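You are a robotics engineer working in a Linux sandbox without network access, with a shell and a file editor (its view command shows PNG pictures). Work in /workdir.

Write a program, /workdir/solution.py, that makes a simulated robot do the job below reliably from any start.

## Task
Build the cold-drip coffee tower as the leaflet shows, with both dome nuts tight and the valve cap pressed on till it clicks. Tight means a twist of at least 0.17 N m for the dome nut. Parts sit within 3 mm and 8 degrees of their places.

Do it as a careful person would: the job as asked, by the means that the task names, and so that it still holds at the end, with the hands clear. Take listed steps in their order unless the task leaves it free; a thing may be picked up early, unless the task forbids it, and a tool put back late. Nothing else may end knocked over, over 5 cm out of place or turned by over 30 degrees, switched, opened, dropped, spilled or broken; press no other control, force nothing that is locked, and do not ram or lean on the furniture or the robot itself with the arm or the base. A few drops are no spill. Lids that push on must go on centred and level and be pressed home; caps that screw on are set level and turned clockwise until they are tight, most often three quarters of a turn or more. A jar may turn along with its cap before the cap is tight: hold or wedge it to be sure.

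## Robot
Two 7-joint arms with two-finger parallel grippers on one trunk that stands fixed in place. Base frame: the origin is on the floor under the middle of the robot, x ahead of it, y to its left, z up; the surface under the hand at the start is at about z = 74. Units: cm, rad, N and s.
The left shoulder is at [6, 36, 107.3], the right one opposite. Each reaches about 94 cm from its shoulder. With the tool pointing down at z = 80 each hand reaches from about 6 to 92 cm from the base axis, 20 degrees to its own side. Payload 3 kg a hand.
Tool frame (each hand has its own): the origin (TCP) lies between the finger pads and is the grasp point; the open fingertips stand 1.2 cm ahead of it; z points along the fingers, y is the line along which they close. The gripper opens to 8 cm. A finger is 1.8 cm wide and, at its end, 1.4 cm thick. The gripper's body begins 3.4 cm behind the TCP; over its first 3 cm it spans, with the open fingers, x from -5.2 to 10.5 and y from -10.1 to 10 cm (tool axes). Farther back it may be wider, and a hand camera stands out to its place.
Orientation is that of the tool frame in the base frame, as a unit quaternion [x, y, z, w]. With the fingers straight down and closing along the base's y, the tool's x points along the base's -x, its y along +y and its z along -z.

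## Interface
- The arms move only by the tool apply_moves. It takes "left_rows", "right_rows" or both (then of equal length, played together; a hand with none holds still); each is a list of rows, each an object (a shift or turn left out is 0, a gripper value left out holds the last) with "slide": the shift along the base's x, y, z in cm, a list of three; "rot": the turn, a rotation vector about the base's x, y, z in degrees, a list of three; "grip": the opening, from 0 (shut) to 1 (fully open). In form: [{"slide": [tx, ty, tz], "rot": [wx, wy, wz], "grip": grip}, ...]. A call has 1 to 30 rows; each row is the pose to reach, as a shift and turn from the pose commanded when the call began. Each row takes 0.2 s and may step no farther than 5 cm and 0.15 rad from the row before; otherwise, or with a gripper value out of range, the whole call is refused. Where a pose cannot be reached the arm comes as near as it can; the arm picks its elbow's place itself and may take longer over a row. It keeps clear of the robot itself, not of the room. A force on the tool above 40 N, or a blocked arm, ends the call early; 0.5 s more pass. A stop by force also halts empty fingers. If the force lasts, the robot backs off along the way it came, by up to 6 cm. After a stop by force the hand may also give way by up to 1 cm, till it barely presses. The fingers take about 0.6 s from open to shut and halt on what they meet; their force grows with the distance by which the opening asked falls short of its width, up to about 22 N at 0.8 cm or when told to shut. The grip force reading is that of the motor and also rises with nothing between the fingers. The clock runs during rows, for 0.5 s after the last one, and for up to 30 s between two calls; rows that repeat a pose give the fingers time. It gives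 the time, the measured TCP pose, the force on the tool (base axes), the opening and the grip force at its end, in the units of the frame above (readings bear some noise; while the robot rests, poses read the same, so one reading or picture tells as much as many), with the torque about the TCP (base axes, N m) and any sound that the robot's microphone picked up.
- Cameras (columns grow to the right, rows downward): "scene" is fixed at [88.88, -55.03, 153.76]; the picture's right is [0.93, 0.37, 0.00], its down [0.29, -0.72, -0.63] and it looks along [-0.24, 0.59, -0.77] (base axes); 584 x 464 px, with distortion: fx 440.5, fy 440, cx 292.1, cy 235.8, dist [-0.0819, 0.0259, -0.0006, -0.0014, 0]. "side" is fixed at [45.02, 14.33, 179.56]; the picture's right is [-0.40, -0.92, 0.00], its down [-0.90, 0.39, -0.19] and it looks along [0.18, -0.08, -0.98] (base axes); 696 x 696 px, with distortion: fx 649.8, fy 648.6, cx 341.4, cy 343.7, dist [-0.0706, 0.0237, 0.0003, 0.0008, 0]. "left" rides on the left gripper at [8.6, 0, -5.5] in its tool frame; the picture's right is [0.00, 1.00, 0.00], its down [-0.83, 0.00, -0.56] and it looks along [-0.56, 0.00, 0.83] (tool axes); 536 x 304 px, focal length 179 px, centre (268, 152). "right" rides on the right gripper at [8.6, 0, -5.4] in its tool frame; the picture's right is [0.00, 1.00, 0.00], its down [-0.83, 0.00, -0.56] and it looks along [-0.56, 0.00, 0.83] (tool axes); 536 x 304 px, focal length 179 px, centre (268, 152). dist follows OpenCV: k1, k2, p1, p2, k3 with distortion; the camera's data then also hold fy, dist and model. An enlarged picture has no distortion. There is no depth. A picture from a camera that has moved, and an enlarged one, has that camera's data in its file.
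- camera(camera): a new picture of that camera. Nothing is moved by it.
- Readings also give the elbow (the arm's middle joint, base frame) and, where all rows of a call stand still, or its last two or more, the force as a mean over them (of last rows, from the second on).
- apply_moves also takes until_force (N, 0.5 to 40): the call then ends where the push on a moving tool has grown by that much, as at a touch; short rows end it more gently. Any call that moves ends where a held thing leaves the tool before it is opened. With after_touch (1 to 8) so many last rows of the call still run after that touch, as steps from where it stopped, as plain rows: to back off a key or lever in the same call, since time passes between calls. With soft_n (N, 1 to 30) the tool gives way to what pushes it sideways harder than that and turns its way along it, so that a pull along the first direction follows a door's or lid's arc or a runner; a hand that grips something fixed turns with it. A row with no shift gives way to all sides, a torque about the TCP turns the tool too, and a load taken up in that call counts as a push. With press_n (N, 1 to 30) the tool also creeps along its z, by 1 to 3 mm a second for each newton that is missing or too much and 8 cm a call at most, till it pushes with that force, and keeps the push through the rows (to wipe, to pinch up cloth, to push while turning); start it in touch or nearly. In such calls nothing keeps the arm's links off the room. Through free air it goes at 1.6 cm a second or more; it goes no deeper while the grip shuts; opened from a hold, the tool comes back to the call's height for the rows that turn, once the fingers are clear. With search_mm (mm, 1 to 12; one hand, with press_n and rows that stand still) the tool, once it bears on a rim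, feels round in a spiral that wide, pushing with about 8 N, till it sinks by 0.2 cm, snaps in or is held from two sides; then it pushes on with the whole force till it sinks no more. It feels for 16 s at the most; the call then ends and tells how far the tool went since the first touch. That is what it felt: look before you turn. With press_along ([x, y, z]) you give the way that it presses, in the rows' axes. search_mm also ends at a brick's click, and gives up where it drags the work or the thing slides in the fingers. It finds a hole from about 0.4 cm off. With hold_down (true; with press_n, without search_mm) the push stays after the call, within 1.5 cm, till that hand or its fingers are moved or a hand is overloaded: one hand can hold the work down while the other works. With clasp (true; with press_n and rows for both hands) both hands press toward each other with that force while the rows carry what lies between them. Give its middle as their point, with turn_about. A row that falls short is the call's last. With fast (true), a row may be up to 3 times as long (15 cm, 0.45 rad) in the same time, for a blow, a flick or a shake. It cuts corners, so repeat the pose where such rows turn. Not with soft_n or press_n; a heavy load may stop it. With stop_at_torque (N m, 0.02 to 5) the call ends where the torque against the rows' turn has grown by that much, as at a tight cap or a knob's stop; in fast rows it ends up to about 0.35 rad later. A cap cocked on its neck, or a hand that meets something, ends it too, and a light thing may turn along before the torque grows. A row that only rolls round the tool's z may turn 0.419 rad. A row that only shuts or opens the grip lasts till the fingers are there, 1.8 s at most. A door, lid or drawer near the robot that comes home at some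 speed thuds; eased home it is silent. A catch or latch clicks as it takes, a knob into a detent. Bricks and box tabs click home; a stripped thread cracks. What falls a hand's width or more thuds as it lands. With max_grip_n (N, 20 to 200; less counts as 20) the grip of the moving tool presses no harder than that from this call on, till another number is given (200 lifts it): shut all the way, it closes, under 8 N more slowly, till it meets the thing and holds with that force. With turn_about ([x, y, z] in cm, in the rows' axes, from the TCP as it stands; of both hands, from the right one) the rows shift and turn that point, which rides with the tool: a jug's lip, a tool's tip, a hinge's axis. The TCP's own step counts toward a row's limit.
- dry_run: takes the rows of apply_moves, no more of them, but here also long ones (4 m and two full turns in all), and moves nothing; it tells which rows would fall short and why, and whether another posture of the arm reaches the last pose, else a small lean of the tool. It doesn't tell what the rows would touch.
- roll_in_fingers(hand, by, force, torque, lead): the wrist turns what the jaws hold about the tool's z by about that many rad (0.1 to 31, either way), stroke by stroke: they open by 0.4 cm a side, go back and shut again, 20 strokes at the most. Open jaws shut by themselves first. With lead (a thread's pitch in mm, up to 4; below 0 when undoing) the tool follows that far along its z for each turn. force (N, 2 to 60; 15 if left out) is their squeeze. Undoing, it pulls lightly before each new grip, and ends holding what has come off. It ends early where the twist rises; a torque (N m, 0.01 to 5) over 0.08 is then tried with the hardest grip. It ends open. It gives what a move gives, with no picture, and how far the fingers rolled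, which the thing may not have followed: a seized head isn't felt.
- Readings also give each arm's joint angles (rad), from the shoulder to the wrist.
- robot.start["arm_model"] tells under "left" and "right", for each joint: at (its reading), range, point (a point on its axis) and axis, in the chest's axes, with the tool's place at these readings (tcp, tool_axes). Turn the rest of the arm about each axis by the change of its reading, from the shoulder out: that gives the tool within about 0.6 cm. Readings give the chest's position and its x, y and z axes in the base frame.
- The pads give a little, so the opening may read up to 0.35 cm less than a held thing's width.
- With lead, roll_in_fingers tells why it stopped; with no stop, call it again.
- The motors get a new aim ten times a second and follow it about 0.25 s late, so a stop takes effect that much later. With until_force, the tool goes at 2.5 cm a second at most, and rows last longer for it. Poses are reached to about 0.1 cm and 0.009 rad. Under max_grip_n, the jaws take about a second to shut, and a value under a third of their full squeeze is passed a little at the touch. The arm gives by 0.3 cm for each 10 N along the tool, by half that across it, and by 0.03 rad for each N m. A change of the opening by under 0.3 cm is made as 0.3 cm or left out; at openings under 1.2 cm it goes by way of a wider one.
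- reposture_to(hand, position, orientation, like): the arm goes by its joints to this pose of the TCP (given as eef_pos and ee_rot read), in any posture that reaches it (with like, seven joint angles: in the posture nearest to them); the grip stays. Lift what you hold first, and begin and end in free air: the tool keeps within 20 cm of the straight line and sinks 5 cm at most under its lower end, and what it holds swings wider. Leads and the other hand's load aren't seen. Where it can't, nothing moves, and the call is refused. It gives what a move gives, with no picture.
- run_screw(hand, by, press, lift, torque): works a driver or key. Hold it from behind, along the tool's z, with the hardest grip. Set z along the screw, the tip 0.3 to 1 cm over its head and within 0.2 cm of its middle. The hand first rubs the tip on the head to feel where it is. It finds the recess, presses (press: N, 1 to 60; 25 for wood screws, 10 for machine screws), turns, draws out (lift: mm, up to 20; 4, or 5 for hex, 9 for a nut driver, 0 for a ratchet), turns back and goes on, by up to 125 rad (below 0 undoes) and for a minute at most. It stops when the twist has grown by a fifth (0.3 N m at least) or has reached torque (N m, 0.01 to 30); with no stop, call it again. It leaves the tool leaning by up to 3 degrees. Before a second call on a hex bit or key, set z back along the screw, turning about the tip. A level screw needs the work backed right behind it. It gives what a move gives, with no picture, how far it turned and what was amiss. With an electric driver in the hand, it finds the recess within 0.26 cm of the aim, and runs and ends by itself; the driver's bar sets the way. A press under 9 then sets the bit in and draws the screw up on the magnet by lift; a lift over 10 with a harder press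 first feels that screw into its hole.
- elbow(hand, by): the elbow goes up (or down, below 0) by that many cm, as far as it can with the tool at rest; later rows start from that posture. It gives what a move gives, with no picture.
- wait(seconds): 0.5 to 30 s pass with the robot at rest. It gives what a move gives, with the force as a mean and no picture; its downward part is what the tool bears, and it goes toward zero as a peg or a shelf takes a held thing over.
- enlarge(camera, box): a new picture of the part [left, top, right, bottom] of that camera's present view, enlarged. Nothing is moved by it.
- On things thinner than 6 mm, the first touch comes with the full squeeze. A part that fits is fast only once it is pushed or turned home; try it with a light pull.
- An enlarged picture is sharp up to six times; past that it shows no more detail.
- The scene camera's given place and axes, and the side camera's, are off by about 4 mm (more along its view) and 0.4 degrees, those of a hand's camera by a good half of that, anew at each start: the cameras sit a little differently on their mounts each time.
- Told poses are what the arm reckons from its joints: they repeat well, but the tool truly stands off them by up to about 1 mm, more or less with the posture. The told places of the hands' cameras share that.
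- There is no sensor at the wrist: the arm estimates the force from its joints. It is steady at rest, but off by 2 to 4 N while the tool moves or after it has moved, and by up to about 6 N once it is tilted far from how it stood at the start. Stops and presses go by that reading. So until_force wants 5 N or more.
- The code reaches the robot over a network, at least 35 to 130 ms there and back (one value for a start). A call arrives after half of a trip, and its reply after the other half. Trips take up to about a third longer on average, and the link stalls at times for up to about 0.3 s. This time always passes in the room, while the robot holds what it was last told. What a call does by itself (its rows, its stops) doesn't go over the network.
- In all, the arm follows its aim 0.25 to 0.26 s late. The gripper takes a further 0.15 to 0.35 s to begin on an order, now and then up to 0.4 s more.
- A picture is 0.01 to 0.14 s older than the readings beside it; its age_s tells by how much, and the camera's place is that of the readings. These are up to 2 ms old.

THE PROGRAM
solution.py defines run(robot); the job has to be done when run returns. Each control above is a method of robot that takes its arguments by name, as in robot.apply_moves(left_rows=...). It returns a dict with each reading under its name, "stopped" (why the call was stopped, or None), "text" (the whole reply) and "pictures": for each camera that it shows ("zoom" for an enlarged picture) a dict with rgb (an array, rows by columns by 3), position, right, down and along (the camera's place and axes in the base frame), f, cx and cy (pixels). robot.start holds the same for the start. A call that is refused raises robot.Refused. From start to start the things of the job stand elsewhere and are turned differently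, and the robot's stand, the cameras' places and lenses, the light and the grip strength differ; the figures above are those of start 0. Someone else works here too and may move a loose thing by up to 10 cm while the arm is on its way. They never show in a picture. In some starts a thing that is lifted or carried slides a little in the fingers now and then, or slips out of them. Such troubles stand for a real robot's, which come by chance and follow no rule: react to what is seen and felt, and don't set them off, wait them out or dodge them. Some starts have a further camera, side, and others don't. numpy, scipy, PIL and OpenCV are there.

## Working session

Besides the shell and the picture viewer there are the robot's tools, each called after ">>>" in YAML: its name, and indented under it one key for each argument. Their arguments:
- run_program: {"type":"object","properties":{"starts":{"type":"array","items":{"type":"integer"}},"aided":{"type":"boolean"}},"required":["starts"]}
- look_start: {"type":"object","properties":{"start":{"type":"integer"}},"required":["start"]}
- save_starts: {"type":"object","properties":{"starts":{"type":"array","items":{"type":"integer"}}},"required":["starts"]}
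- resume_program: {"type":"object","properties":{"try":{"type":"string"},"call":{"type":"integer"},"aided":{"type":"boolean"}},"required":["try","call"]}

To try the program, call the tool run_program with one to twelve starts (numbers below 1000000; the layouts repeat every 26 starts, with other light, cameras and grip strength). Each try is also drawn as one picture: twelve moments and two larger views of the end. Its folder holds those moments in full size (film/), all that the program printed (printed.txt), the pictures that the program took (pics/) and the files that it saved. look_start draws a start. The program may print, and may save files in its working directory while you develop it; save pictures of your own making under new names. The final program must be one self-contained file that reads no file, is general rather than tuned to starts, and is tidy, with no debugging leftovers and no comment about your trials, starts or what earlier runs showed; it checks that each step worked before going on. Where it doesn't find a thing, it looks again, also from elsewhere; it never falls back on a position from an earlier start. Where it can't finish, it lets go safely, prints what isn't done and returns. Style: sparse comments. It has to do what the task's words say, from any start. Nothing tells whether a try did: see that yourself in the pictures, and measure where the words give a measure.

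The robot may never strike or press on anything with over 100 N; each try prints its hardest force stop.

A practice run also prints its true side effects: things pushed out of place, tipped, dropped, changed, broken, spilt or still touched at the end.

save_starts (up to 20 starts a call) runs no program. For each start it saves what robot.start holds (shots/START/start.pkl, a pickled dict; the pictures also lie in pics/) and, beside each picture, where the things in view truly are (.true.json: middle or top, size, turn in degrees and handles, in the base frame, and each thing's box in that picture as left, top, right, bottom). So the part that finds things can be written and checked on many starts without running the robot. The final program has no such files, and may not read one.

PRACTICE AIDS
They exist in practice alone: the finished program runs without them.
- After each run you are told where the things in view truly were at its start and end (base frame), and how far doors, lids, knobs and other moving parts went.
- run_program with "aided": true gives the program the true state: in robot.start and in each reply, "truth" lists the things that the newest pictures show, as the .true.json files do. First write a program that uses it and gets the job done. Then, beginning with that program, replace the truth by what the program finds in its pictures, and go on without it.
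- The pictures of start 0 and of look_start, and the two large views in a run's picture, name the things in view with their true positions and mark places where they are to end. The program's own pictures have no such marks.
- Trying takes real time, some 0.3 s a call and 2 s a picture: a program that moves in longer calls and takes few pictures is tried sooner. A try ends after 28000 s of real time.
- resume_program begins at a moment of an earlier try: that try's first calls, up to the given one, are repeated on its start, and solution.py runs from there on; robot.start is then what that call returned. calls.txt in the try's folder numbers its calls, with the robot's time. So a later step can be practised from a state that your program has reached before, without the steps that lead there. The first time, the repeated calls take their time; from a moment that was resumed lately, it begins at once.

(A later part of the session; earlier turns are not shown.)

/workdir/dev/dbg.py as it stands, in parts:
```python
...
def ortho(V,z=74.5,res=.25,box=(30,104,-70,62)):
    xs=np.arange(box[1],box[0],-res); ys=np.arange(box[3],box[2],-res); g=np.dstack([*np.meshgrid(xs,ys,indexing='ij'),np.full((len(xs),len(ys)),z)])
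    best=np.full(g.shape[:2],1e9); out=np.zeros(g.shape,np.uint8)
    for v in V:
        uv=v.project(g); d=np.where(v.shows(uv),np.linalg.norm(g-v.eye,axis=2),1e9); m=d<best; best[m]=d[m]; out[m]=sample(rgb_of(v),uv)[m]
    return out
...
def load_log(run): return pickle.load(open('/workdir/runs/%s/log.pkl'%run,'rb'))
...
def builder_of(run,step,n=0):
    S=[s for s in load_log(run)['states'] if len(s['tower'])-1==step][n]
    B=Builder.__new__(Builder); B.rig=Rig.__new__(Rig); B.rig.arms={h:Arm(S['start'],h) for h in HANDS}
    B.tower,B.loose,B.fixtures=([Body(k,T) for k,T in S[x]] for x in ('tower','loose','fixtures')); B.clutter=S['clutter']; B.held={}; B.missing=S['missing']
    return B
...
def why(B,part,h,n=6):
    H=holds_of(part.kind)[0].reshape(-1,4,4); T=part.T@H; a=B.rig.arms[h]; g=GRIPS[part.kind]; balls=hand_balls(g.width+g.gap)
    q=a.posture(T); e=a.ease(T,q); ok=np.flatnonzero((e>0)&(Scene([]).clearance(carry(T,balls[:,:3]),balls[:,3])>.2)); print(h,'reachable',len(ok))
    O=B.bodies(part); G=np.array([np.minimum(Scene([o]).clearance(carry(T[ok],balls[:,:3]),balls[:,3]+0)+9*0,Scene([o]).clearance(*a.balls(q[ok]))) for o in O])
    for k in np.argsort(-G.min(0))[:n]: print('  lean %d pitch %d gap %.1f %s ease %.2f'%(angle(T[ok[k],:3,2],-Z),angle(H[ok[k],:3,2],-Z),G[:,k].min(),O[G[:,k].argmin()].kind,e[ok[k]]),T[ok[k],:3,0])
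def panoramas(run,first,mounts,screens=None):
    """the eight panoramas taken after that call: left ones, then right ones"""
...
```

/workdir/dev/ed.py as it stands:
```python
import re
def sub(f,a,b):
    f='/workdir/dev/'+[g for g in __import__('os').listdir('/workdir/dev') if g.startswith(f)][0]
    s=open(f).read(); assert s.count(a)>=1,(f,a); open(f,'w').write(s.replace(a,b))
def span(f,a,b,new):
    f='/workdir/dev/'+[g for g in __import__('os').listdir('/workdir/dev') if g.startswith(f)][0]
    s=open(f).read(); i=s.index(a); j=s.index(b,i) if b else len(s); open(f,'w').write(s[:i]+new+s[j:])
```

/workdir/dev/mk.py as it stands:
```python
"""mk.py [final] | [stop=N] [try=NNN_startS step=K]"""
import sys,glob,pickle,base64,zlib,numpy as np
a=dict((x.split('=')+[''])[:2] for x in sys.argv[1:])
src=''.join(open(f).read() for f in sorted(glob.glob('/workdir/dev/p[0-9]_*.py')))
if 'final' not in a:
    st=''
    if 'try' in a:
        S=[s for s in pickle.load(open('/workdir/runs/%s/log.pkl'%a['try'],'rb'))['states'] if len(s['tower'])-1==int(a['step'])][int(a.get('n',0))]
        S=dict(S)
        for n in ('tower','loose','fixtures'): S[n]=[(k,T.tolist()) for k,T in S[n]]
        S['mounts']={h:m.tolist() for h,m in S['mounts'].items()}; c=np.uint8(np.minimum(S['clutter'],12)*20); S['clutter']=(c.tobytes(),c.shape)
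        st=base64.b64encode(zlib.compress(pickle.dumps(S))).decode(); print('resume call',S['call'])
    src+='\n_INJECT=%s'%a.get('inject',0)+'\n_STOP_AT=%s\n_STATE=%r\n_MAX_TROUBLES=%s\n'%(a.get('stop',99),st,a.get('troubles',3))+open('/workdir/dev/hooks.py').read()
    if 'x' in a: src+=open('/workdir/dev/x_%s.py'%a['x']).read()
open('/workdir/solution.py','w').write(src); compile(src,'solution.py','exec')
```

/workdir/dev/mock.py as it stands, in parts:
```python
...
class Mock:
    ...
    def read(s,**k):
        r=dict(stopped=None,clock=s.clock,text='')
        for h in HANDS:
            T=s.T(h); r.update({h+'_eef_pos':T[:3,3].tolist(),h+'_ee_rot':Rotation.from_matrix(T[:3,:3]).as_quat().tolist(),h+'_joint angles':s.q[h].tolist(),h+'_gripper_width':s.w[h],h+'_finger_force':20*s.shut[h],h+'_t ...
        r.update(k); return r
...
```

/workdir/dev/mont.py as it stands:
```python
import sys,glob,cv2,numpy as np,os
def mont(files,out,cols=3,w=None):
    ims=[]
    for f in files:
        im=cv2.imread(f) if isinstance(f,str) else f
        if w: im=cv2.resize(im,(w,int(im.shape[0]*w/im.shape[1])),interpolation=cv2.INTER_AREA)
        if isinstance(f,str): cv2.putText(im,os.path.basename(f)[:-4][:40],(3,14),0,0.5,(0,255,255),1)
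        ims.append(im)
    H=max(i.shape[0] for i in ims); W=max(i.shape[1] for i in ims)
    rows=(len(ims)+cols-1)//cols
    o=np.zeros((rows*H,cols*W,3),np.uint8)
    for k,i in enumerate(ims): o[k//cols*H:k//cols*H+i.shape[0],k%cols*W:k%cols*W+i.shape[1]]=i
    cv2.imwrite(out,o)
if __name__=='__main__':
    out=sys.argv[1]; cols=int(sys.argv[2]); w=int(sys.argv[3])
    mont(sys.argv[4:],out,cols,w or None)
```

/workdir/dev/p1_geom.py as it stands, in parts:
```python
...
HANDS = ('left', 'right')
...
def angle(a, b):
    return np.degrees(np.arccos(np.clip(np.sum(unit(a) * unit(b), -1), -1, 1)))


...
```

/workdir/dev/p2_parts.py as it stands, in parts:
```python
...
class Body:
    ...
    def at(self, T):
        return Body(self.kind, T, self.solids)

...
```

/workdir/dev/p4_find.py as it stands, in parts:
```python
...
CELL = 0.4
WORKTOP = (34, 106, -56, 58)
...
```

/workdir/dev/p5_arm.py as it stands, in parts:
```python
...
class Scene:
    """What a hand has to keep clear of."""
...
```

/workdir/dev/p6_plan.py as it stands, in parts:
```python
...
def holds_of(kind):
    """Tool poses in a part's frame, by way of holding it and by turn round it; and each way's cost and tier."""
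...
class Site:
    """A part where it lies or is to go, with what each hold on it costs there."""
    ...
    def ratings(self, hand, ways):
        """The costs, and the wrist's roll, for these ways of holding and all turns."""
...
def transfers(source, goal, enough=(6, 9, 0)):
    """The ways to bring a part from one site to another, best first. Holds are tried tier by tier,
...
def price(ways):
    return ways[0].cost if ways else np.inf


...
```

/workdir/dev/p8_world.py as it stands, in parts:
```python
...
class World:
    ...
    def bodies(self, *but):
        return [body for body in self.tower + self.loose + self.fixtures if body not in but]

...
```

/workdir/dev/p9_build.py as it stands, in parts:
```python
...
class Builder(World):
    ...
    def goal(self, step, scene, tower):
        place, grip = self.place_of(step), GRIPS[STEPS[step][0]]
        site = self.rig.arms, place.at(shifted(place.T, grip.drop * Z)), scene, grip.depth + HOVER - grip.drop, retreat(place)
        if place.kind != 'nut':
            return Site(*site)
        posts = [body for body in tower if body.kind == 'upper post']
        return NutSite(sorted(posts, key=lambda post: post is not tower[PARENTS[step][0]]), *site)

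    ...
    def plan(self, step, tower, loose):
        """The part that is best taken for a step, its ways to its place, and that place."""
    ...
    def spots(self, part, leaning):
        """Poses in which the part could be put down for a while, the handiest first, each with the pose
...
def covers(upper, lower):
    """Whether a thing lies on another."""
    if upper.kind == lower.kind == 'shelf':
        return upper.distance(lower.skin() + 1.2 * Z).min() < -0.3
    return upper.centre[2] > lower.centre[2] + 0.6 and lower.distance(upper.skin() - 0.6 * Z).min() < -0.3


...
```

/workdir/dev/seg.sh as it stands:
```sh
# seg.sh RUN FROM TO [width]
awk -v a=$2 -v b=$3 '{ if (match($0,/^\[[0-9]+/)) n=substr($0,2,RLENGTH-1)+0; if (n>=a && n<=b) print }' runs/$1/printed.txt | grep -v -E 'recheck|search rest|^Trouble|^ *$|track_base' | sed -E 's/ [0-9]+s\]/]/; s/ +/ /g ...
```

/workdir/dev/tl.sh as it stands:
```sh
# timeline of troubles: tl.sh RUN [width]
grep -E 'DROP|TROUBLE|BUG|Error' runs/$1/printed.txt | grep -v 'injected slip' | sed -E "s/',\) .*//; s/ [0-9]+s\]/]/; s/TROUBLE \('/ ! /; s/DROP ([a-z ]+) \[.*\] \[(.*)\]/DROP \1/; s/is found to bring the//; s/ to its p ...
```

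```bash
cd /workdir; python3 dev/mk.py final; sh dev/seg.sh 024_start58 400 700 150 | head -50; echo; sh dev/seg.sh 024_start66 480 770 150 | head -45
```

```text
[402] inspect lower post v2 share 0.66 moved [0.03 0.05 -0.08] turn [-0.17 0.09 -0.58] ERR [-0.09 0.02 -0.11] tilt 0.2/0 yaw -0.1
[404] STEP 3 lower post real 714
[404] pick lower post [74.96 -14.08 80.77] tilt 0 right cost 0.4 lean 0/0 hold [0. 0. 10.6] to [69.68 -8.41 76.72]
[407] refit lower post v2 merit 1.11 share 0.59 moved [0.03 0.07 0. ] ERR [-0.11 0.1 -0.03] tilt 0.0/0 yaw -0.3
[410] feel 10 met False left [-0.02 -0.03 -0.02] F [0.0,0.7,0.6]
[415] held lower post shares [([42],42,8)] slid(tool) [0.02 0. 0. ] swung [0. 0.17 -0. ] w 1.95 v2 ERR [-0.03 0.05 -0.05] tilt 0.1/1 yaw -0.7
[416] DROP lower post [74.99 -14. 73.92] [69.73 -8.5 87.3 ]
[418] TROUBLE ('injected slip',) run>build>carry_on>do_step>set_on>insert
[470] search lower post [(0.2,[78.7,-55.4,80.8],0),(0.17,[40.3,-42.2,80.8],0)]
[470] search lower post fallen [(1.2,[76.3,-14.6,76.9],102),(1.2,[76.3,-14.6,76.9],102)]
[470] awkward [('lower post',inf),('nut',6.6),('nut',6.4)]
[470] STEP 3 lower post real 834
[470] awkward [('lower post',inf),('nut',6.6),('nut',6.4)]
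[470] pick upper post [76.65 -27.26 81.1 ] tilt 0 right cost 0.9 lean 10/10 hold [0. 0. 9.5] to [56. -4. 73.92]
[473] refit upper post v2 merit 1.19 share 0.61 moved [0.12 -0.06 -0. ] ERR [-0.03 -0.02 -0. ] tilt 0.0/0 yaw -0.8
[477] feel 10 met False left [0.01 -0.01 0.05] F [0.7,0.3,-0.1]
[484] held upper post shares [([51],51,8)] slid(tool) [-0.03 0. 0.12] swung [-0. 0.22 0. ] w 1.97 v2 ERR [-0.02 0.15 -0.12] tilt 0.2/0 yaw 0.2
[487] held upper post shares [([46],46,8)] slid(tool) [0.03 -0. -0.03] swung [-0. 0. 0.] w 1.97 v2 ERR [0.05 0.08 -0.05] tilt 0.3/0 yaw 0.4
[491] feel 6 met True left [0.03 0.13 1.19] F [0.8,0.8,0.2]
[495] refit upper post v2 merit 1.25 share 0.55 moved [-0.18 -0.17 0.01] ERR [-0.05 0.05 -0.08] tilt 0.0/0 yaw -3.5
[496] awkward [('lower post',inf),('nut',6.6),('nut',6.4)]
[496] TROUBLE ('no way is found to bring the lower post to its place',) _run_code><module>>run>build>carry_on>do_step
[546] search lower post [(0.43,[35.5,-40.5,80.8],0),(0.24,[35.4,-40.2,81.8],0)]
[546] awkward [('lower post',inf),('nut',6.6),('nut',6.2)]
[546] STEP 3 lower post real 950
[546] awkward [('lower post',inf),('nut',6.6),('nut',6.2)]
[546] TROUBLE ('no way is found to bring the lower post to its place',) _run_code><module>>run>build>carry_on>do_step
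[596] search lower post [(0.31,[40.4,57.2,80.8],0),(0.22,[39.2,57.2,81.8],0)]
[596] awkward [('lower post',inf),('nut',6.6),('nut',6.2)]
[596] STEP 3 lower post real 1017
[596] awkward [('lower post',inf),('nut',6.6),('nut',6.2)]
[596] TROUBLE ('no way is found to bring the lower post to its place',) _run_code><module>>run>build>carry_on>do_step
[646] search lower post [(0.2,[78.8,-55.4,80.8],0),(0.18,[40.3,-42.2,80.8],0)]
[646] awkward [('lower post',inf),('nut',6.6),('nut',6.4)]
[646] STEP 3 lower post real 1080
[646] awkward [('lower post',inf),('nut',6.6),('nut',6.4)]
[646] TROUBLE ('no way is found to bring the lower post to its place',) _run_code><module>>run>build>carry_on>do_step
[696] search lower post [(0.4,[35.4,-40.3,80.8],0),(0.26,[35.4,-40.1,81.8],0)]
[696] awkward [('lower post',inf),('nut',6.6),('nut',6.2)]
[696] STEP 3 lower post real 1146
[696] awkward [('lower post',inf),('nut',6.6),('nut',6.2)]
[696] TROUBLE ('no way is found to bring the lower post to its place',) _run_code><module>>run>build>carry_on>do_step
Not done: step 4,the lower post.
Not done: step 5,the shelf.
Not done: step 6,the glass.
Not done: step 7,the filter.
Not done: step 8,the sieve.
Not done: step 9,the upper post.
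Not done: step 10,the upper post.
Not done: step 11,the shelf.

[480] inspect shelf v2 share 0.71 moved [0.05 0.07 0.01] turn [-0.11 -0.3 0.18] ERR [0.03 0.01 -0.07] tilt 0.3/0 yaw 0.1
[482] STEP 5 glass real 725
[482] pick glass [81.27 3.63 78.2 ] tilt 0 left cost 1.4 lean 10/10 hold [0. 0. 6.8] to [69.47 -4.87 86.32]
[485] refit glass v2 merit 0.56 share 0.45 moved [-0.01 0.03 0. ] ERR [-0.04 -0.04 0. ] tilt 0.0/0
[489] feel 10 met False left [0.01 0.05 -0.04] F [-1.5,-0.6,3.5]
[495] held glass shares [([33],33,8)] slid(tool) [0. -0. 0.22] swung [0. -1.04 0. ] w 5.10 v2 ERR [0.02 -0.05 -0.09] tilt 0.5/0
[496] apply_moves ['heard: thud']
[496] DROP glass [81.26 3.66 74. ] [77.95 5.16 96.83]
[498] TROUBLE ('injected slip',) run>build>carry_on>do_step>set_on>insert
[551] search glass [(0.92,[76.9,5.5,77.3],44),(0.91,[76.9,5.5,77.2],44)]
[551] search glass fallen [(0.92,[76.9,5.5,77.2],44),(0.92,[76.9,5.5,77.2],44)]
[551] awkward [('glass',8.1)]
[551] pick glass [76.87 5.54 77.25] tilt 44 left cost 5.3 lean 21/8 hold [-0.59 -0.28 8.06] to [54.56 22. 74.62]
[554] refit glass v2 merit 0.38 share 0.39 moved [0.05 0.04 -0.05] ERR [0.03 -0.02 0.1 ] tilt 45.2/46
[554] TROUBLE ('the glass is no longer where it was',) run>build>carry_on>stage>pick>grasp
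[606] search upper post [(0.57,[79.3,-32.8,81.0],0),(0.38,[76.3,-29.0,80.0],0)]
[606] search upper post fallen [(0.95,[79.2,-32.7,81.0],1),(0.89,[79.8,-32.6,81.0],7)]
[606] search glass [(0.64,[77.0,5.5,77.2],45),(0.64,[77.0,5.5,77.2],45)]
[606] search glass fallen [(0.66,[75.3,6.3,78.8],134),(0.64,[77.0,5.5,77.2],45)]
[606] search glass fallen [(0.67,[75.3,6.3,78.8],134),(0.66,[75.3,6.3,78.8],134)]
[606] awkward [('glass',inf)]
[606] STEP 5 glass real 1015
[606] awkward [('glass',inf)]
[606] TROUBLE ('no way is found to bring the glass to its place',) _run_code><module>>run>build>carry_on>do_step
[656] search tank [(0.76,[48.6,16.4,78.8],0),(0.76,[48.6,16.4,78.8],0)]
[656] search tank fallen [(0.77,[48.5,16.4,78.8],0),(0.77,[48.5,16.4,78.8],0)]
[656] search glass [(0.93,[76.8,5.6,77.2],44),(0.93,[76.8,5.5,77.2],45)]
[656] search glass fallen [(0.93,[76.8,5.6,77.2],44),(0.93,[76.8,5.6,77.2],44)]
[656] awkward [('glass',7.9)]
[656] STEP 5 glass real 1152
[656] pick glass [76.85 5.56 77.24] tilt 44 left cost 7.9 lean 21/55 hold [-0.59 -0.28 8.06] to [69.47 -4.87 86.32]
[659] refit glass v2 merit 0.37 share 0.39 moved [0.06 0.06 -0.04] ERR [0.01 0.03 0.1 ] tilt 45.2/46
[659] TROUBLE ('the glass is no longer where it was',) build>carry_on>do_step>set_on>pick>grasp
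[711] search glass [(0.91,[76.9,5.5,77.2],44),(0.91,[76.9,5.5,77.2],44)]
[711] search glass fallen [(0.91,[76.9,5.5,77.2],44),(0.91,[76.9,5.5,77.2],44)]
[711] awkward [('glass',inf)]
[711] STEP 5 glass real 1227
[711] awkward [('glass',inf)]
[711] TROUBLE ('no way is found to bring the glass to its place',) _run_code><module>>run>build>carry_on>do_step
[761] search glass [(0.68,[77.1,5.5,77.1],46),(0.66,[77.0,5.5,77.2],45)]
[761] search glass fallen [(0.62,[77.4,6.2,77.2],45),(0.62,[77.4,6.2,77.2],45)]
[761] search glass fallen [(0.66,[77.0,5.5,77.2],45),(0.66,[77.0,5.5,77.2],45)]
[761] awkward [('glass',inf)]
[761] STEP 5 glass real 1310
[761] awkward [('glass',inf)]
```

```bash
cd /workdir; cat dev/lib.py dev/t14.py dev/two.sh; cat > dev/tmp.py <<'E'
exec(open('/workdir/dev/lib.py').read())
run='024_start58'; L=load_log(run); M=L['states'][0]['mounts']
V=panoramas(run,418,M)
cv2.imwrite('/workdir/v/a.png',ortho(V,z=76,res=.05,box=(58,95,-42,4))[...,::-1])
B=builder_of(run,3,1); part=[b for b in B.loose if b.kind=='lower post'][0]
for h in HANDS: why(B,part,h,5)
print(part.T)
E
python3 dev/tmp.py 2>&1 | tail -22 | cut -c1-200
```

```text
import glob
for _f in sorted(glob.glob('/workdir/dev/p[0-9]_*.py'))+['/workdir/dev/dbg.py']: exec(compile(open(_f).read(),_f,'exec'))
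np.set_printoptions(precision=2,suppress=True,linewidth=170)
"""planning from the fallen reference poses; t14.py half [kinds]"""
exec(open('/workdir/dev/mock.py').read())
R=[r for r in pickle.load(open('/workdir/v/ref%s.pkl'%sys.argv[1],'rb')) if r[5]>.5]
kinds=sys.argv[2].split(',') if len(sys.argv)>2 and sys.argv[2]!='all' else None
_pd=Builder.put_down
def pd(self,hand,end):
    part=self.held[hand][0]; _pd(self,hand,end); part.worth=.9
    if part.height<5 and part.kind in ROUND:
        self.rig.robot.notes.append('tilt%d'%angle(end[:3,2],Z)); part.T=shifted(resting(part.kind,(0,0,0),0).T,part.centre*(1,1,0))
Builder.put_down=pd
for run,n,kind,T,K,m,_ in R:
    if kinds and not any(k in kind for k in kinds): continue
    if not (angle(T[:3,2],Z)>3 or T[2,3]>74.6 or 'post' in kind): continue
    if 'bad' in sys.argv and not any(l.startswith('%s %s %d t%d '%(kind,run[9:],n,angle(T[:3,2],Z))) and ' BAD' in l for l in open('/workdir/v/t14.out')): continue
    s=int(run[9:]); D=load_data(s); K0=world_of(s); M=Mock(D); B=M.b=Builder(M); t=time.time()
    step=[k for k,st in enumerate(STEPS) if st[0]==kind][-1]
    B.tower=[K0[0]]; B.tower+=[B.place_of(k) for k in range(step)]; B.fixtures=[b for b in K0[1:] if b.kind not in GRIPS]
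    later=[st[0] for st in STEPS[step+1:]]; part=Body(kind,T); T=part.T=grounded(part,[Body(*k) for k in K])
    B.loose=[b for b in K0 if b.kind in later and b.kind!=kind and part.distance(b.skin()).min()>-.2 and b.distance(part.skin()).min()>-.2]+[part]
    B.clutter=np.load('/workdir/v/clutter%d.npy'%s); B.area=cv2.convexHull(np.float32(np.vstack([b.skin() for b in K0 if b.kind!='leaflet'])[:,:2]))
    for h in HANDS: M.q[h]=M.A[h].home_joints.copy()
    B.rig.now.update(M.read()); res='ok '
    try: B.do_step(step)
    except Trouble: res='BAD '+LAST[0][:12]
    except Exception: res='BUG '+traceback.format_exc()[-500:]
    print(kind,s,n,'t%d'%angle(T[:3,2],Z),part.at(T).centre.round(0),res,'%.0fs'%(time.time()-t),' | '.join(x.replace(kind,'') for x in M.notes if x!='R' and not x[1:].isdigit()),flush=True)
(python3 /workdir/dev/$1.py 0 $2 $3 $4 > /workdir/v/o0 2>&1 & python3 /workdir/dev/$1.py 1 $2 $3 $4 > /workdir/v/o1 2>&1; wait); sort /workdir/v/o0 /workdir/v/o1
left reachable 99
  lean 17 pitch 119 gap 0.8 funnel ease 0.09 [ 0.69 -0.66  0.3 ]
  lean 17 pitch 119 gap 0.8 funnel ease 0.12 [ 0.69 -0.66  0.3 ]
  lean 17 pitch 119 gap 0.6 funnel ease 0.05 [ 0.69 -0.66  0.3 ]
  lean 17 pitch 119 gap 0.5 flask ease 0.15 [-0.69  0.66 -0.3 ]
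  lean 17 pitch 119 gap 0.4 flask ease 0.12 [-0.69  0.66 -0.3 ]
right reachable 427
  lean 12 pitch 89 gap 1.8 base ease 0.50 [ 0.7  -0.68 -0.22]
  lean 2 pitch 104 gap 1.7 base ease 0.68 [ 0.72 -0.69  0.04]
  lean 2 pitch 104 gap 1.7 base ease 0.67 [ 0.72 -0.69  0.04]
  lean 12 pitch 89 gap 1.6 base ease 0.50 [ 0.7  -0.68 -0.22]
  lean 27 pitch 75 gap 1.5 upper post ease 0.16 [-0.63  0.62  0.47]
[[-0.17  0.69  0.7  71.52]
 [ 0.14  0.72 -0.68 -9.92]
 [-0.98 -0.02 -0.22 78.41]
 [ 0.    0.    0.    1.  ]]
```

View /workdir/v/a.png

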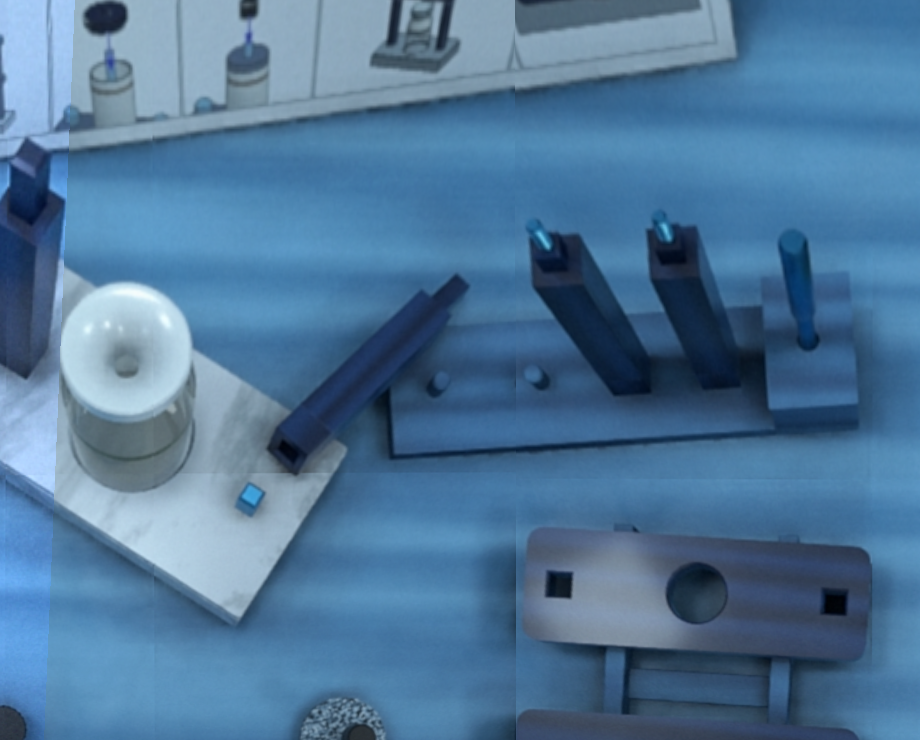

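```bash
cd /workdir; python3 - <<'E'
exec(open('/workdir/dev/ed.py').read())
s=open('/workdir/dev/dbg.py').read()
s=s.replace("B.held={}; B.missing=S['missing']","B.held={}; B.missing=S['missing']; B.area=np.float32(S['area']); B.tried=[]")
open('/workdir/dev/dbg.py','w').write(s)
E
cat > dev/tmp.py <<'E'
exec(open('/workdir/dev/lib.py').read())
run='024_start58'
B=builder_of(run,3,1); part,ways,goal=B.plan(3,B.tower,B.loose); print(price(ways))
arms,scene=B.rig.arms,Scene(B.bodies(part),clutter=B.clutter); source=Site(arms,part,scene)
holds,own,tiers=holds_of(part.kind)
for h in HANDS: print(h,[int(np.isfinite(source.ratings(h,np.flatnonzero(tiers==t))[0]).sum()) for t in range(4)])
n=0
for T,settled in B.spots(part,True):
    w=transfers(source,Site(arms,part.at(T),scene),(6,9,9,0)); o=transfers(Site(arms,part.at(settled),goal.scene),goal,(6,0))
    print(part.at(T).centre,int(angle(T[:3,2],Z)),'%.1f %.1f'%(price(w),price(o)),end=' | '); n+=1
    if n>50: break
print([ (b.kind,covers(b,part)) for b in B.loose if covers(b,part)])
E
python3 dev/tmp.py 2>&1 | tail -22 | cut -c1-2500
```

```text
inf
left [0, 0, 0, 6]
right [0, 1, 2, 138]
[]
```

```bash
cd /workdir; cat > dev/tmp.py <<'E'
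exec(open('/workdir/dev/lib.py').read())
run='024_start58'; L=load_log(run); M=L['states'][0]['mounts']
V=panoramas(run,418,M)
box=(30,104,-62,62); res=.12
im=ortho(V,z=74.5,res=res,box=box)[...,::-1].copy()
B=builder_of(run,3,1); part,ways,goal=B.plan(3,B.tower,B.loose)
px=lambda p:(int((box[3]-p[1])/res),int((box[1]-p[0])/res))
cv2.polylines(im,[np.array([px(p) for p in B.area[:,0]])],True,(0,255,0),1)
for i,j in np.argwhere(B.clutter==0): cv2.circle(im,px((WORKTOP[0]+CELL*i,WORKTOP[2]+CELL*j)),1,(0,0,255),-1)
cv2.imwrite('/workdir/v/a.png',im)
E
python3 dev/tmp.py 2>&1 | tail -22 | cut -c1-2500
```

```text
(no output)
```

View /workdir/v/a.png

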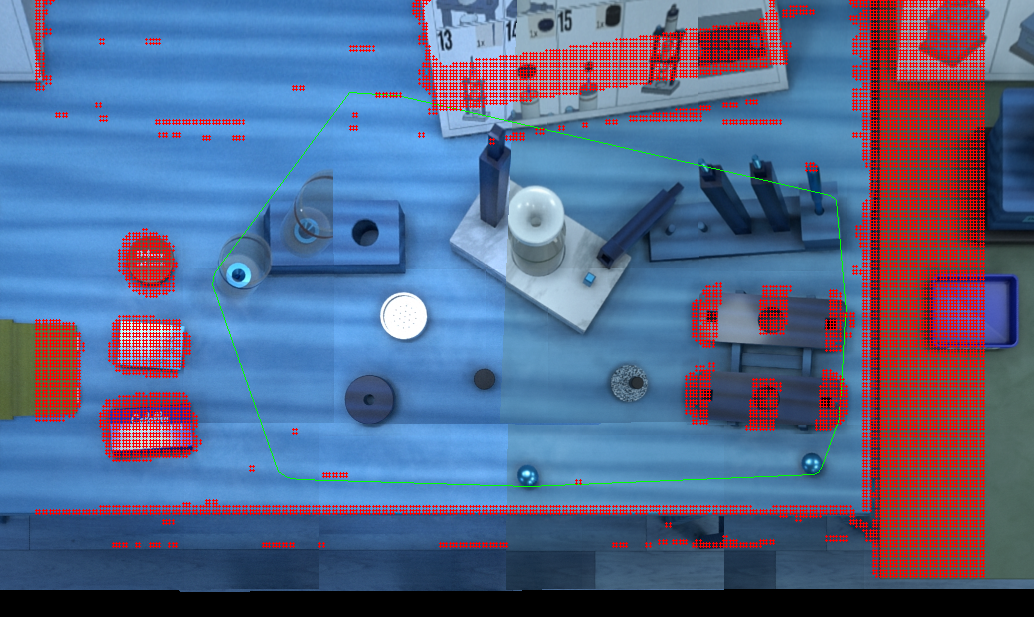

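```bash
cd /workdir; cat > dev/tmp.py <<'E'
exec(open('/workdir/dev/lib.py').read())
run='024_start55'; L=load_log(run); M=L['states'][0]['mounts']
V=panoramas(run,0+2,M)
box=(30,104,-62,62); res=.12
im=ortho(V,z=74.5,res=res,box=box)[...,::-1].copy()
B=builder_of(run,0,0)
px=lambda p:(int((box[3]-p[1])/res),int((box[1]-p[0])/res))
cv2.polylines(im,[np.array([px(p) for p in B.area[:,0]])],True,(0,255,0),1)
for i,j in np.argwhere(B.clutter==0): cv2.circle(im,px((WORKTOP[0]+CELL*i,WORKTOP[2]+CELL*j)),1,(0,0,255),-1)
cv2.imwrite('/workdir/v/a.png',im)
E
python3 dev/tmp.py 2>&1 | tail -22 | cut -c1-2500
```

```text
(no output)
```

View /workdir/v/a.png

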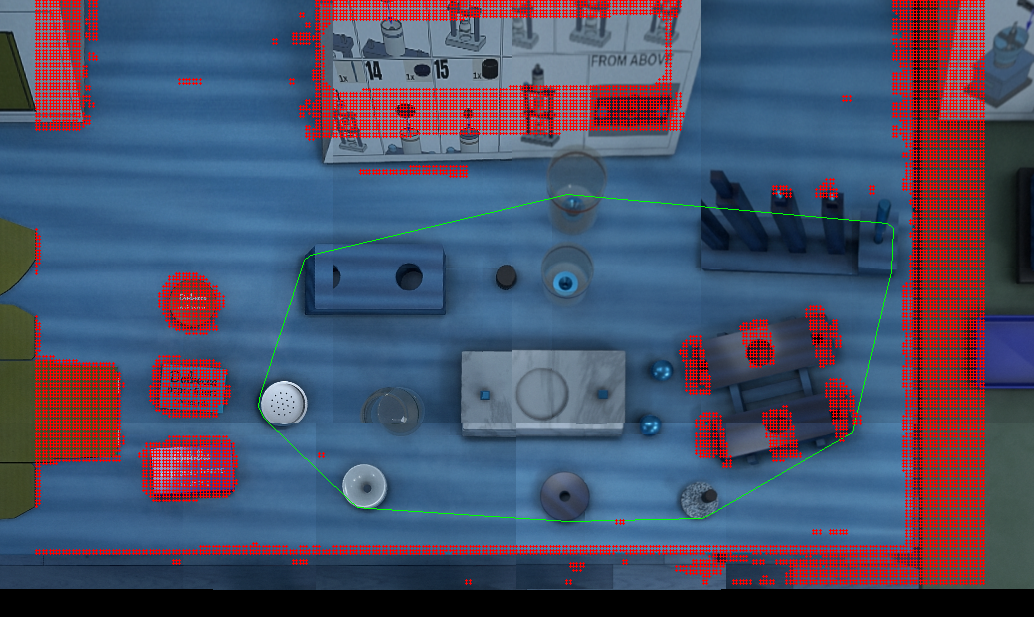

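```bash
cd /workdir; sh dev/tl.sh 024_start55; grep -n -E 'pick nut' runs/024_start55/printed.txt | cut -c1-170; ls runs/024_start55 | head
```

```text
[162] DROP lower post [327] DROP shelf [477]  ! the right hand fell short [808]  ! the upper post is not in its place [905] DROP upper post [1018] DROP shelf [1162]  ! stopped in row 7 (right hand): the held thing left the tool; [1220]  ! the hand met something on its way to the nut [1282]  ! the hand met something on its way to the nut [1572]  ! the hand met something on its way to the nut [1631]  ! the hand met something on its way to the nut [1694]  ! the hand met something on its way to the nut [1766]  ! the nut is not in the fingers [1839]  ! the nut is not in the fingers [1905]  ! the hand met something on its way to the nut 
413:[1109 1343s]   pick nut [ 52.97 -15.94  74.86] tilt 0 right cost 4.5 lean 10/10 hold [0.   0.   1.78] to [46.    4.   73.96]
421:[1141 1380s]   pick nut [45.98  4.09 74.86] tilt 0 right cost 3.7 lean 0/0 hold [0.   0.   1.78] to [ 56.92   3.75 100.12]
439:[1213 1432s]   pick nut [ 59.26 -63.46  75.21] tilt 90 right cost 9.0 lean 0/48 hold [-0.8   0.    1.14] to [55.57 14.43 74.78]
455:[1272 1485s]   pick nut [ 59.41 -63.21  74.86] tilt 0 right cost 5.2 lean 0/0 hold [0.   0.   1.62] to [ 52.   -20.    73.96]
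471:[1337 1554s]   pick nut [ 59.45 -63.31  75.27] tilt 23 right cost 5.9 lean 13/10 hold [0.   0.   1.62] to [ 50.   -20.    73.96]
493:[1430 1651s]   pick nut [ 59.59 -17.33  74.86] tilt 0 right cost 4.4 lean 10/10 hold [0.   0.   1.78] to [ 56.92   3.75 100.12]
531:[1562 1936s]   pick nut [ 49.94 -19.83  75.21] tilt 89 right cost 8.0 lean 15/53 hold [-0.77  0.    1.35] to [55.66 14.   74.42]
547:[1624 1977s]   pick nut [ 49.39 -20.27  75.21] tilt 89 right cost 8.0 lean 15/53 hold [-0.39  0.    1.54] to [55.66 14.   74.42]
563:[1683 2027s]   pick nut [ 49.33 -20.17  74.86] tilt 0 left cost 4.8 lean 10/10 hold [0.   0.   1.78] to [ 56.84  -9.85 100.12]
578:[1751 2095s]   pick nut [ 49.34 -20.21  75.21] tilt 89 left cost 9.2 lean 15/53 hold [-0.77  0.    1.35] to [55.66 14.   74.42]
594:[1824 2168s]   pick nut [ 49.45 -20.    75.33] tilt 21 left cost 6.8 lean 21/0 hold [0.   0.   1.78] to [ 56.84  -9.85 100.12]
610:[1894 2241s]   pick nut [ 49.56 -19.38  74.86] tilt 0 left cost 5.5 lean 10/10 hold [0.   0.   1.62] to [ 56.84  -9.85 100.12]
calls.txt
film
film.png
log.pkl
pics
printed.txt
solution.py
```

```bash
cd /workdir; sh dev/seg.sh 024_start55 1337 1400 190 | head -24; sh dev/seg.sh 024_start55 1500 1910 190 | grep -v -E 'awkward|STEP|Not done' | head -48
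```

```text
[1337] search nut [(0.64,[56.0,41.9,74.9],0),(0.6,[55.7,36.5,74.9],0)]
[1337] search nut fallen [(1.19,[59.5,-63.3,75.3],23),(1.17,[59.6,-63.5,75.2],90)]
[1337] awkward [('nut',10.5)]
[1337] pick nut [59.45 -63.31 75.27] tilt 23 right cost 5.9 lean 13/10 hold [0. 0. 1.62] to [50. -20. 73.96]
[1340] refit nut v2 merit 1.30 share 0.55 moved [-0.05 0.25 0.02] ERR [0. 0.04 -0.01] tilt 22.9/0
[1344] feel 10 met False left [-0.01 -0.06 -0.03] F [0.4,0.7,-1.4]
[1351] held nut shares [([31],31,2),([31],48,134)] slid(tool) [0.79 -0. -0.8 ] swung [-0. 17.09 -0. ] w 2.69 v2 ERR [0.04 -0.83 1.09] tilt 40.0/0
[1354] held nut shares [([41],41,2)] slid(tool) [-0.04 -0. -0.04] swung [0. 0.05 0. ] w 2.66 v2 ERR [0.57 -1.29 0.31] tilt 0.2/40
[1358] feel 6 met True left [-0.03 0.07 2.8 ] F [0.6,1.7,-0.1]
[1362] feel 6 met True left [0.07 0.09 2.8 ] F [1.3,3.1,1.1]
[1366] feel 6 met True left [0.02 0.03 2.8 ] F [0.7,1.5,0.5]
[1370] feel 6 met True left [0.05 0.07 2.8 ] F [1.8,1.3,1.3]
[1374] feel 6 met True left [0.1 0.03 2.79] F [1.7,1.7,0.0]
[1378] refit nut v2 merit 0.58 share 0.26 moved [-0.13 -0.26 -0.19] ERR [0.17 -0.7 0.47] tilt 0.9/23
[1502] stroke True 122 of 162 z 102.07 w 2.42 F [2.4,0.8,-1.7] Tz 0.2 helper F [3.5,4.3,-1.6] Tz -0.28
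[1506] stroke False 162 of 162 z 102.05 w 2.42 F [-3.2,1.6,-1.1] Tz 0.04 helper F [6.9,3.8,-2.2] Tz -0.26
[1510] stroke True 30 of 162 z 102.06 w 2.38 F [2.0,2.9,-2.1] Tz 0.21 helper F [2.9,4.1,-1.5] Tz -0.17
[1514] stroke True 14 of 162 z 102.00 w 2.38 F [0.6,0.6,-0.6] Tz -0.02 helper F [2.1,4.6,-1.1] Tz -0.13
[1518] stroke False 162 of 162 z 101.98 w 2.42 F [-3.1,-0.8,-2.2] Tz 0.06 helper F [6.7,3.6,-2.9] Tz -0.09
[1522] stroke True 94 of 162 z 101.88 w 2.38 F [2.7,1.5,-1.7] Tz 0.23 helper F [3.8,4.0,-1.6] Tz -0.34
[1526] stroke True 11 of 161 z 101.97 w 2.38 F [1.8,1.9,-1.5] Tz 0.06 helper F [2.0,2.2,-2.7] Tz -0.19
[1530] stroke True 156 of 162 z 101.89 w 2.42 F [-0.2,0.5,-0.5] Tz 0.18 helper F [4.7,3.3,-1.4] Tz -0.25
[1534] stroke True 155 of 161 z 101.85 w 2.42 F [2.9,0.9,-0.2] Tz 0.24 helper F [2.7,2.8,-1.0] Tz -0.24
[1538] stroke True 57 of 162 z 101.95 w 2.38 F [1.6,0.6,-0.8] Tz -0.13 helper F [4.1,1.9,-1.7] Tz -0.21
[1542] stroke True 1 of 162 z 101.85 w 2.38 F [0.7,3.7,-0.9] Tz -0.03 helper F [4.8,2.0,-2.4] Tz -0.14
[1546] stroke True 0 of 162 z 101.93 w 2.38 F [1.8,4.3,-2.5] Tz 0.04 helper F [5.2,3.3,-2.5] Tz -0.33
[1550] stroke True 1 of 162 z 101.90 w 2.38 F [1.7,0.9,-0.4] Tz 0.14 helper F [6.2,3.6,-1.4] Tz -0.41
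[1554] stroke False 36 of 36 z 101.89 w 2.40 F [1.2,1.4,0.3] Tz 0.41 helper F [6.2,5.4,-1.7] Tz -0.76
[1561] inspect nut v2 share 0.73 moved [-0.02 -0.01 -0.03] turn [-0.12 -0.06 0. ] 
[1562] pick nut [49.94 -19.83 75.21] tilt 89 right cost 8.0 lean 15/53 hold [-0.77 0. 1.35] to [55.66 14. 74.42]
[1565] refit nut v2 merit 0.69 share 0.36 moved [-0.08 -0.46 -0. ] ERR [0.15 -0.49 -0.59] tilt 90.0/22
[1568] refit nut v2 merit 0.65 share 0.36 moved [-0.04 -0.03 -0. ] ERR [0.11 -0.51 -0.59] tilt 90.0/22
[1572] feel 10 met True left [0.13 -0.26 1.22] F [0.8,0.7,0.6]
[1572] TROUBLE ('the hand met something on its way to the nut',) build>carry_on>do_step>stage>pick>grasp
[1624] search nut [(0.72,[49.6,-20.6,74.9],0),(0.59,[56.0,41.8,74.9],0)]
[1624] search nut fallen [(1.0,[49.4,-20.3,75.2],89),(0.98,[49.3,-20.3,75.2],90)]
[1624] pick nut [49.39 -20.27 75.21] tilt 89 right cost 8.0 lean 15/53 hold [-0.39 0. 1.54] to [55.66 14. 74.42]
[1627] refit nut v2 merit 0.69 share 0.35 moved [0.06 -0.26 -0. ] ERR [0.16 -0.43 -0.49] tilt 90.0/20
[1631] feel 10 met True left [0.09 -0.27 1.21] F [1.1,0.2,-0.6]
[1631] TROUBLE ('the hand met something on its way to the nut',) run>build>carry_on>stage>pick>grasp
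[1683] search nut [(0.75,[49.3,-20.3,74.9],0),(0.51,[34.9,-46.4,74.9],0)]
[1683] search nut fallen [(1.06,[49.3,-20.2,74.9],0),(1.02,[49.4,-20.2,75.3],116)]
[1683] pick nut [49.33 -20.17 74.86] tilt 0 left cost 4.8 lean 10/10 hold [0. 0. 1.78] to [56.84 -9.85 100.12]
[1690] refit nut v2 merit 1.15 share 0.43 moved [0.3 0.1 0. ] ERR [0.42 0.02 -0.44] tilt 0.0/0
[1694] feel 10 met True left [-0.1 -0.08 1.2 ] F [2.6,0.7,2.0]
[1694] TROUBLE ('the hand met something on its way to the nut',) build>carry_on>do_step>screw_on>pick>grasp
[1751] search nut [(0.84,[49.6,-20.3,74.9],0)]
[1751] search nut fallen [(1.12,[49.3,-20.2,75.2],89),(1.11,[49.3,-20.2,75.2],89)]
[1751] pick nut [49.34 -20.21 75.21] tilt 89 left cost 9.2 lean 15/53 hold [-0.77 0. 1.35] to [55.66 14. 74.42]
[1758] refit nut v2 merit 0.64 share 0.34 moved [-0.1 -0.12 0. ] ERR [-0.06 -0.23 -0.09] tilt 90.0/0
[1762] feel 10 met False left [-0.02 -0.03 -0.11] F [0.0,2.1,0.9]
[1766] TROUBLE ('the nut is not in the fingers',) run>build>carry_on>stage>pick>grasp
[1824] search nut [(0.83,[49.5,-20.1,74.9],0),(0.52,[59.4,41.7,74.9],0)]
[1824] search nut fallen [(1.04,[49.5,-20.0,75.3],21),(0.98,[49.2,-19.9,75.2],90)]
[1824] pick nut [49.45 -20. 75.33] tilt 21 left cost 6.8 lean 21/0 hold [0. 0. 1.78] to [56.84 -9.85 100.12]
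[1831] refit nut v2 merit 1.02 share 0.42 moved [-0.27 0.28 -0.11] ERR [-0.12 0.18 -0.07] tilt 20.4/0
[1835] feel 10 met False left [-0.01 -0.06 0.31] F [0.5,-0.2,4.7]
[1839] TROUBLE ('the nut is not in the fingers',) build>carry_on>do_step>screw_on>pick>grasp
[1894] search nut [(0.78,[49.6,-19.6,74.9],0),(0.47,[34.9,-46.4,74.9],0)]
[1894] search nut fallen [(1.1,[49.6,-19.4,74.9],0),(1.06,[49.3,-19.3,75.5],62)]
[1894] pick nut [49.56 -19.38 74.86] tilt 0 left cost 5.5 lean 10/10 hold [0. 0. 1.62] to [56.84 -9.85 100.12]
[1901] refit nut v2 merit 1.12 share 0.36 moved [0.22 0.12 0. ] ERR [0.28 0.04 -0.44] tilt 0.0/0
```

```bash
cd /workdir; sh dev/tl.sh 024_start53; sh dev/tl.sh 024_start60;  sh dev/tl.sh 024_start68
```

```text
[164] DROP lower post [299] DROP lower post [450] DROP glass [659] DROP upper post [1010] DROP nut [1239] DROP needle [1308]  ! the needle is not in the fingers [1364]  ! the needle is no longer where it was [1416]  ! no way  needle [1480]  ! the needle is not in the fingers [1539]  ! the needle is no longer where it was 
[131] DROP funnel [320] DROP lower post [393]  ! the lower post is not in the fingers [457]  ! the lower post is not in the fingers [544]  ! the lower post is no longer where it was [607]  ! the lower post is not in the fingers [670]  ! the lower post is not in the fingers [726]  ! the lower post is no longer where it was [781]  ! the lower post is no longer where it was [836]  ! the lower post is no longer where it was 
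[198] DROP lower post [325] DROP lower post [508]  ! no way  shelf [706]  ! no way  shelf [803]  ! stopped in row 5 (left hand): the held thing left the tool; t [806]  ! the glass is not seen in the fingers [884]  ! stopped in row 4 (left hand): the held thing left the tool; t [887]  ! the glass is not seen in the fingers [1033]  ! the glass is no longer where it was [1242] DROP upper post [1355]  ! no way  shelf [1730] DROP tank [1824]  ! stopped in row 5 (right hand): the held thing left the tool; [1891] DROP needle [1946]  ! no way  needle [1996]  ! no way  needle [2046]  ! no way  needle [2096]  ! no way  needle 
```

```bash
cd /workdir; cat > dev/tmp.py <<'E'
exec(open('/workdir/dev/lib.py').read())
ims=[]
for run,c,box in (('024_start60',320,(56,86,-48,-12)),('024_start53',1239,(60,90,-50,-14)),('024_start68',1891,(56,86,-26,10))):
    L=load_log(run); M=L['states'][0]['mounts']
    V=panoramas(run,c,M); ims.append(ortho(V,z=76,res=.065,box=box)[...,::-1].copy())
mont(ims,'/workdir/v/a.png',3)
E
python3 dev/tmp.py 2>&1 | tail -22 | cut -c1-2500; cat dev/mont.py
```

```text
import sys,glob,cv2,numpy as np,os
def mont(files,out,cols=3,w=None):
    ims=[]
    for f in files:
        im=cv2.imread(f) if isinstance(f,str) else f
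        if w: im=cv2.resize(im,(w,int(im.shape[0]*w/im.shape[1])),interpolation=cv2.INTER_AREA)
        if isinstance(f,str): cv2.putText(im,os.path.basename(f)[:-4][:40],(3,14),0,0.5,(0,255,255),1)
        ims.append(im)
    H=max(i.shape[0] for i in ims); W=max(i.shape[1] for i in ims)
    rows=(len(ims)+cols-1)//cols
    o=np.zeros((rows*H,cols*W,3),np.uint8)
    for k,i in enumerate(ims): o[k//cols*H:k//cols*H+i.shape[0],k%cols*W:k%cols*W+i.shape[1]]=i
    cv2.imwrite(out,o)
if __name__=='__main__':
    out=sys.argv[1]; cols=int(sys.argv[2]); w=int(sys.argv[3])
    mont(sys.argv[4:],out,cols,w or None)
```

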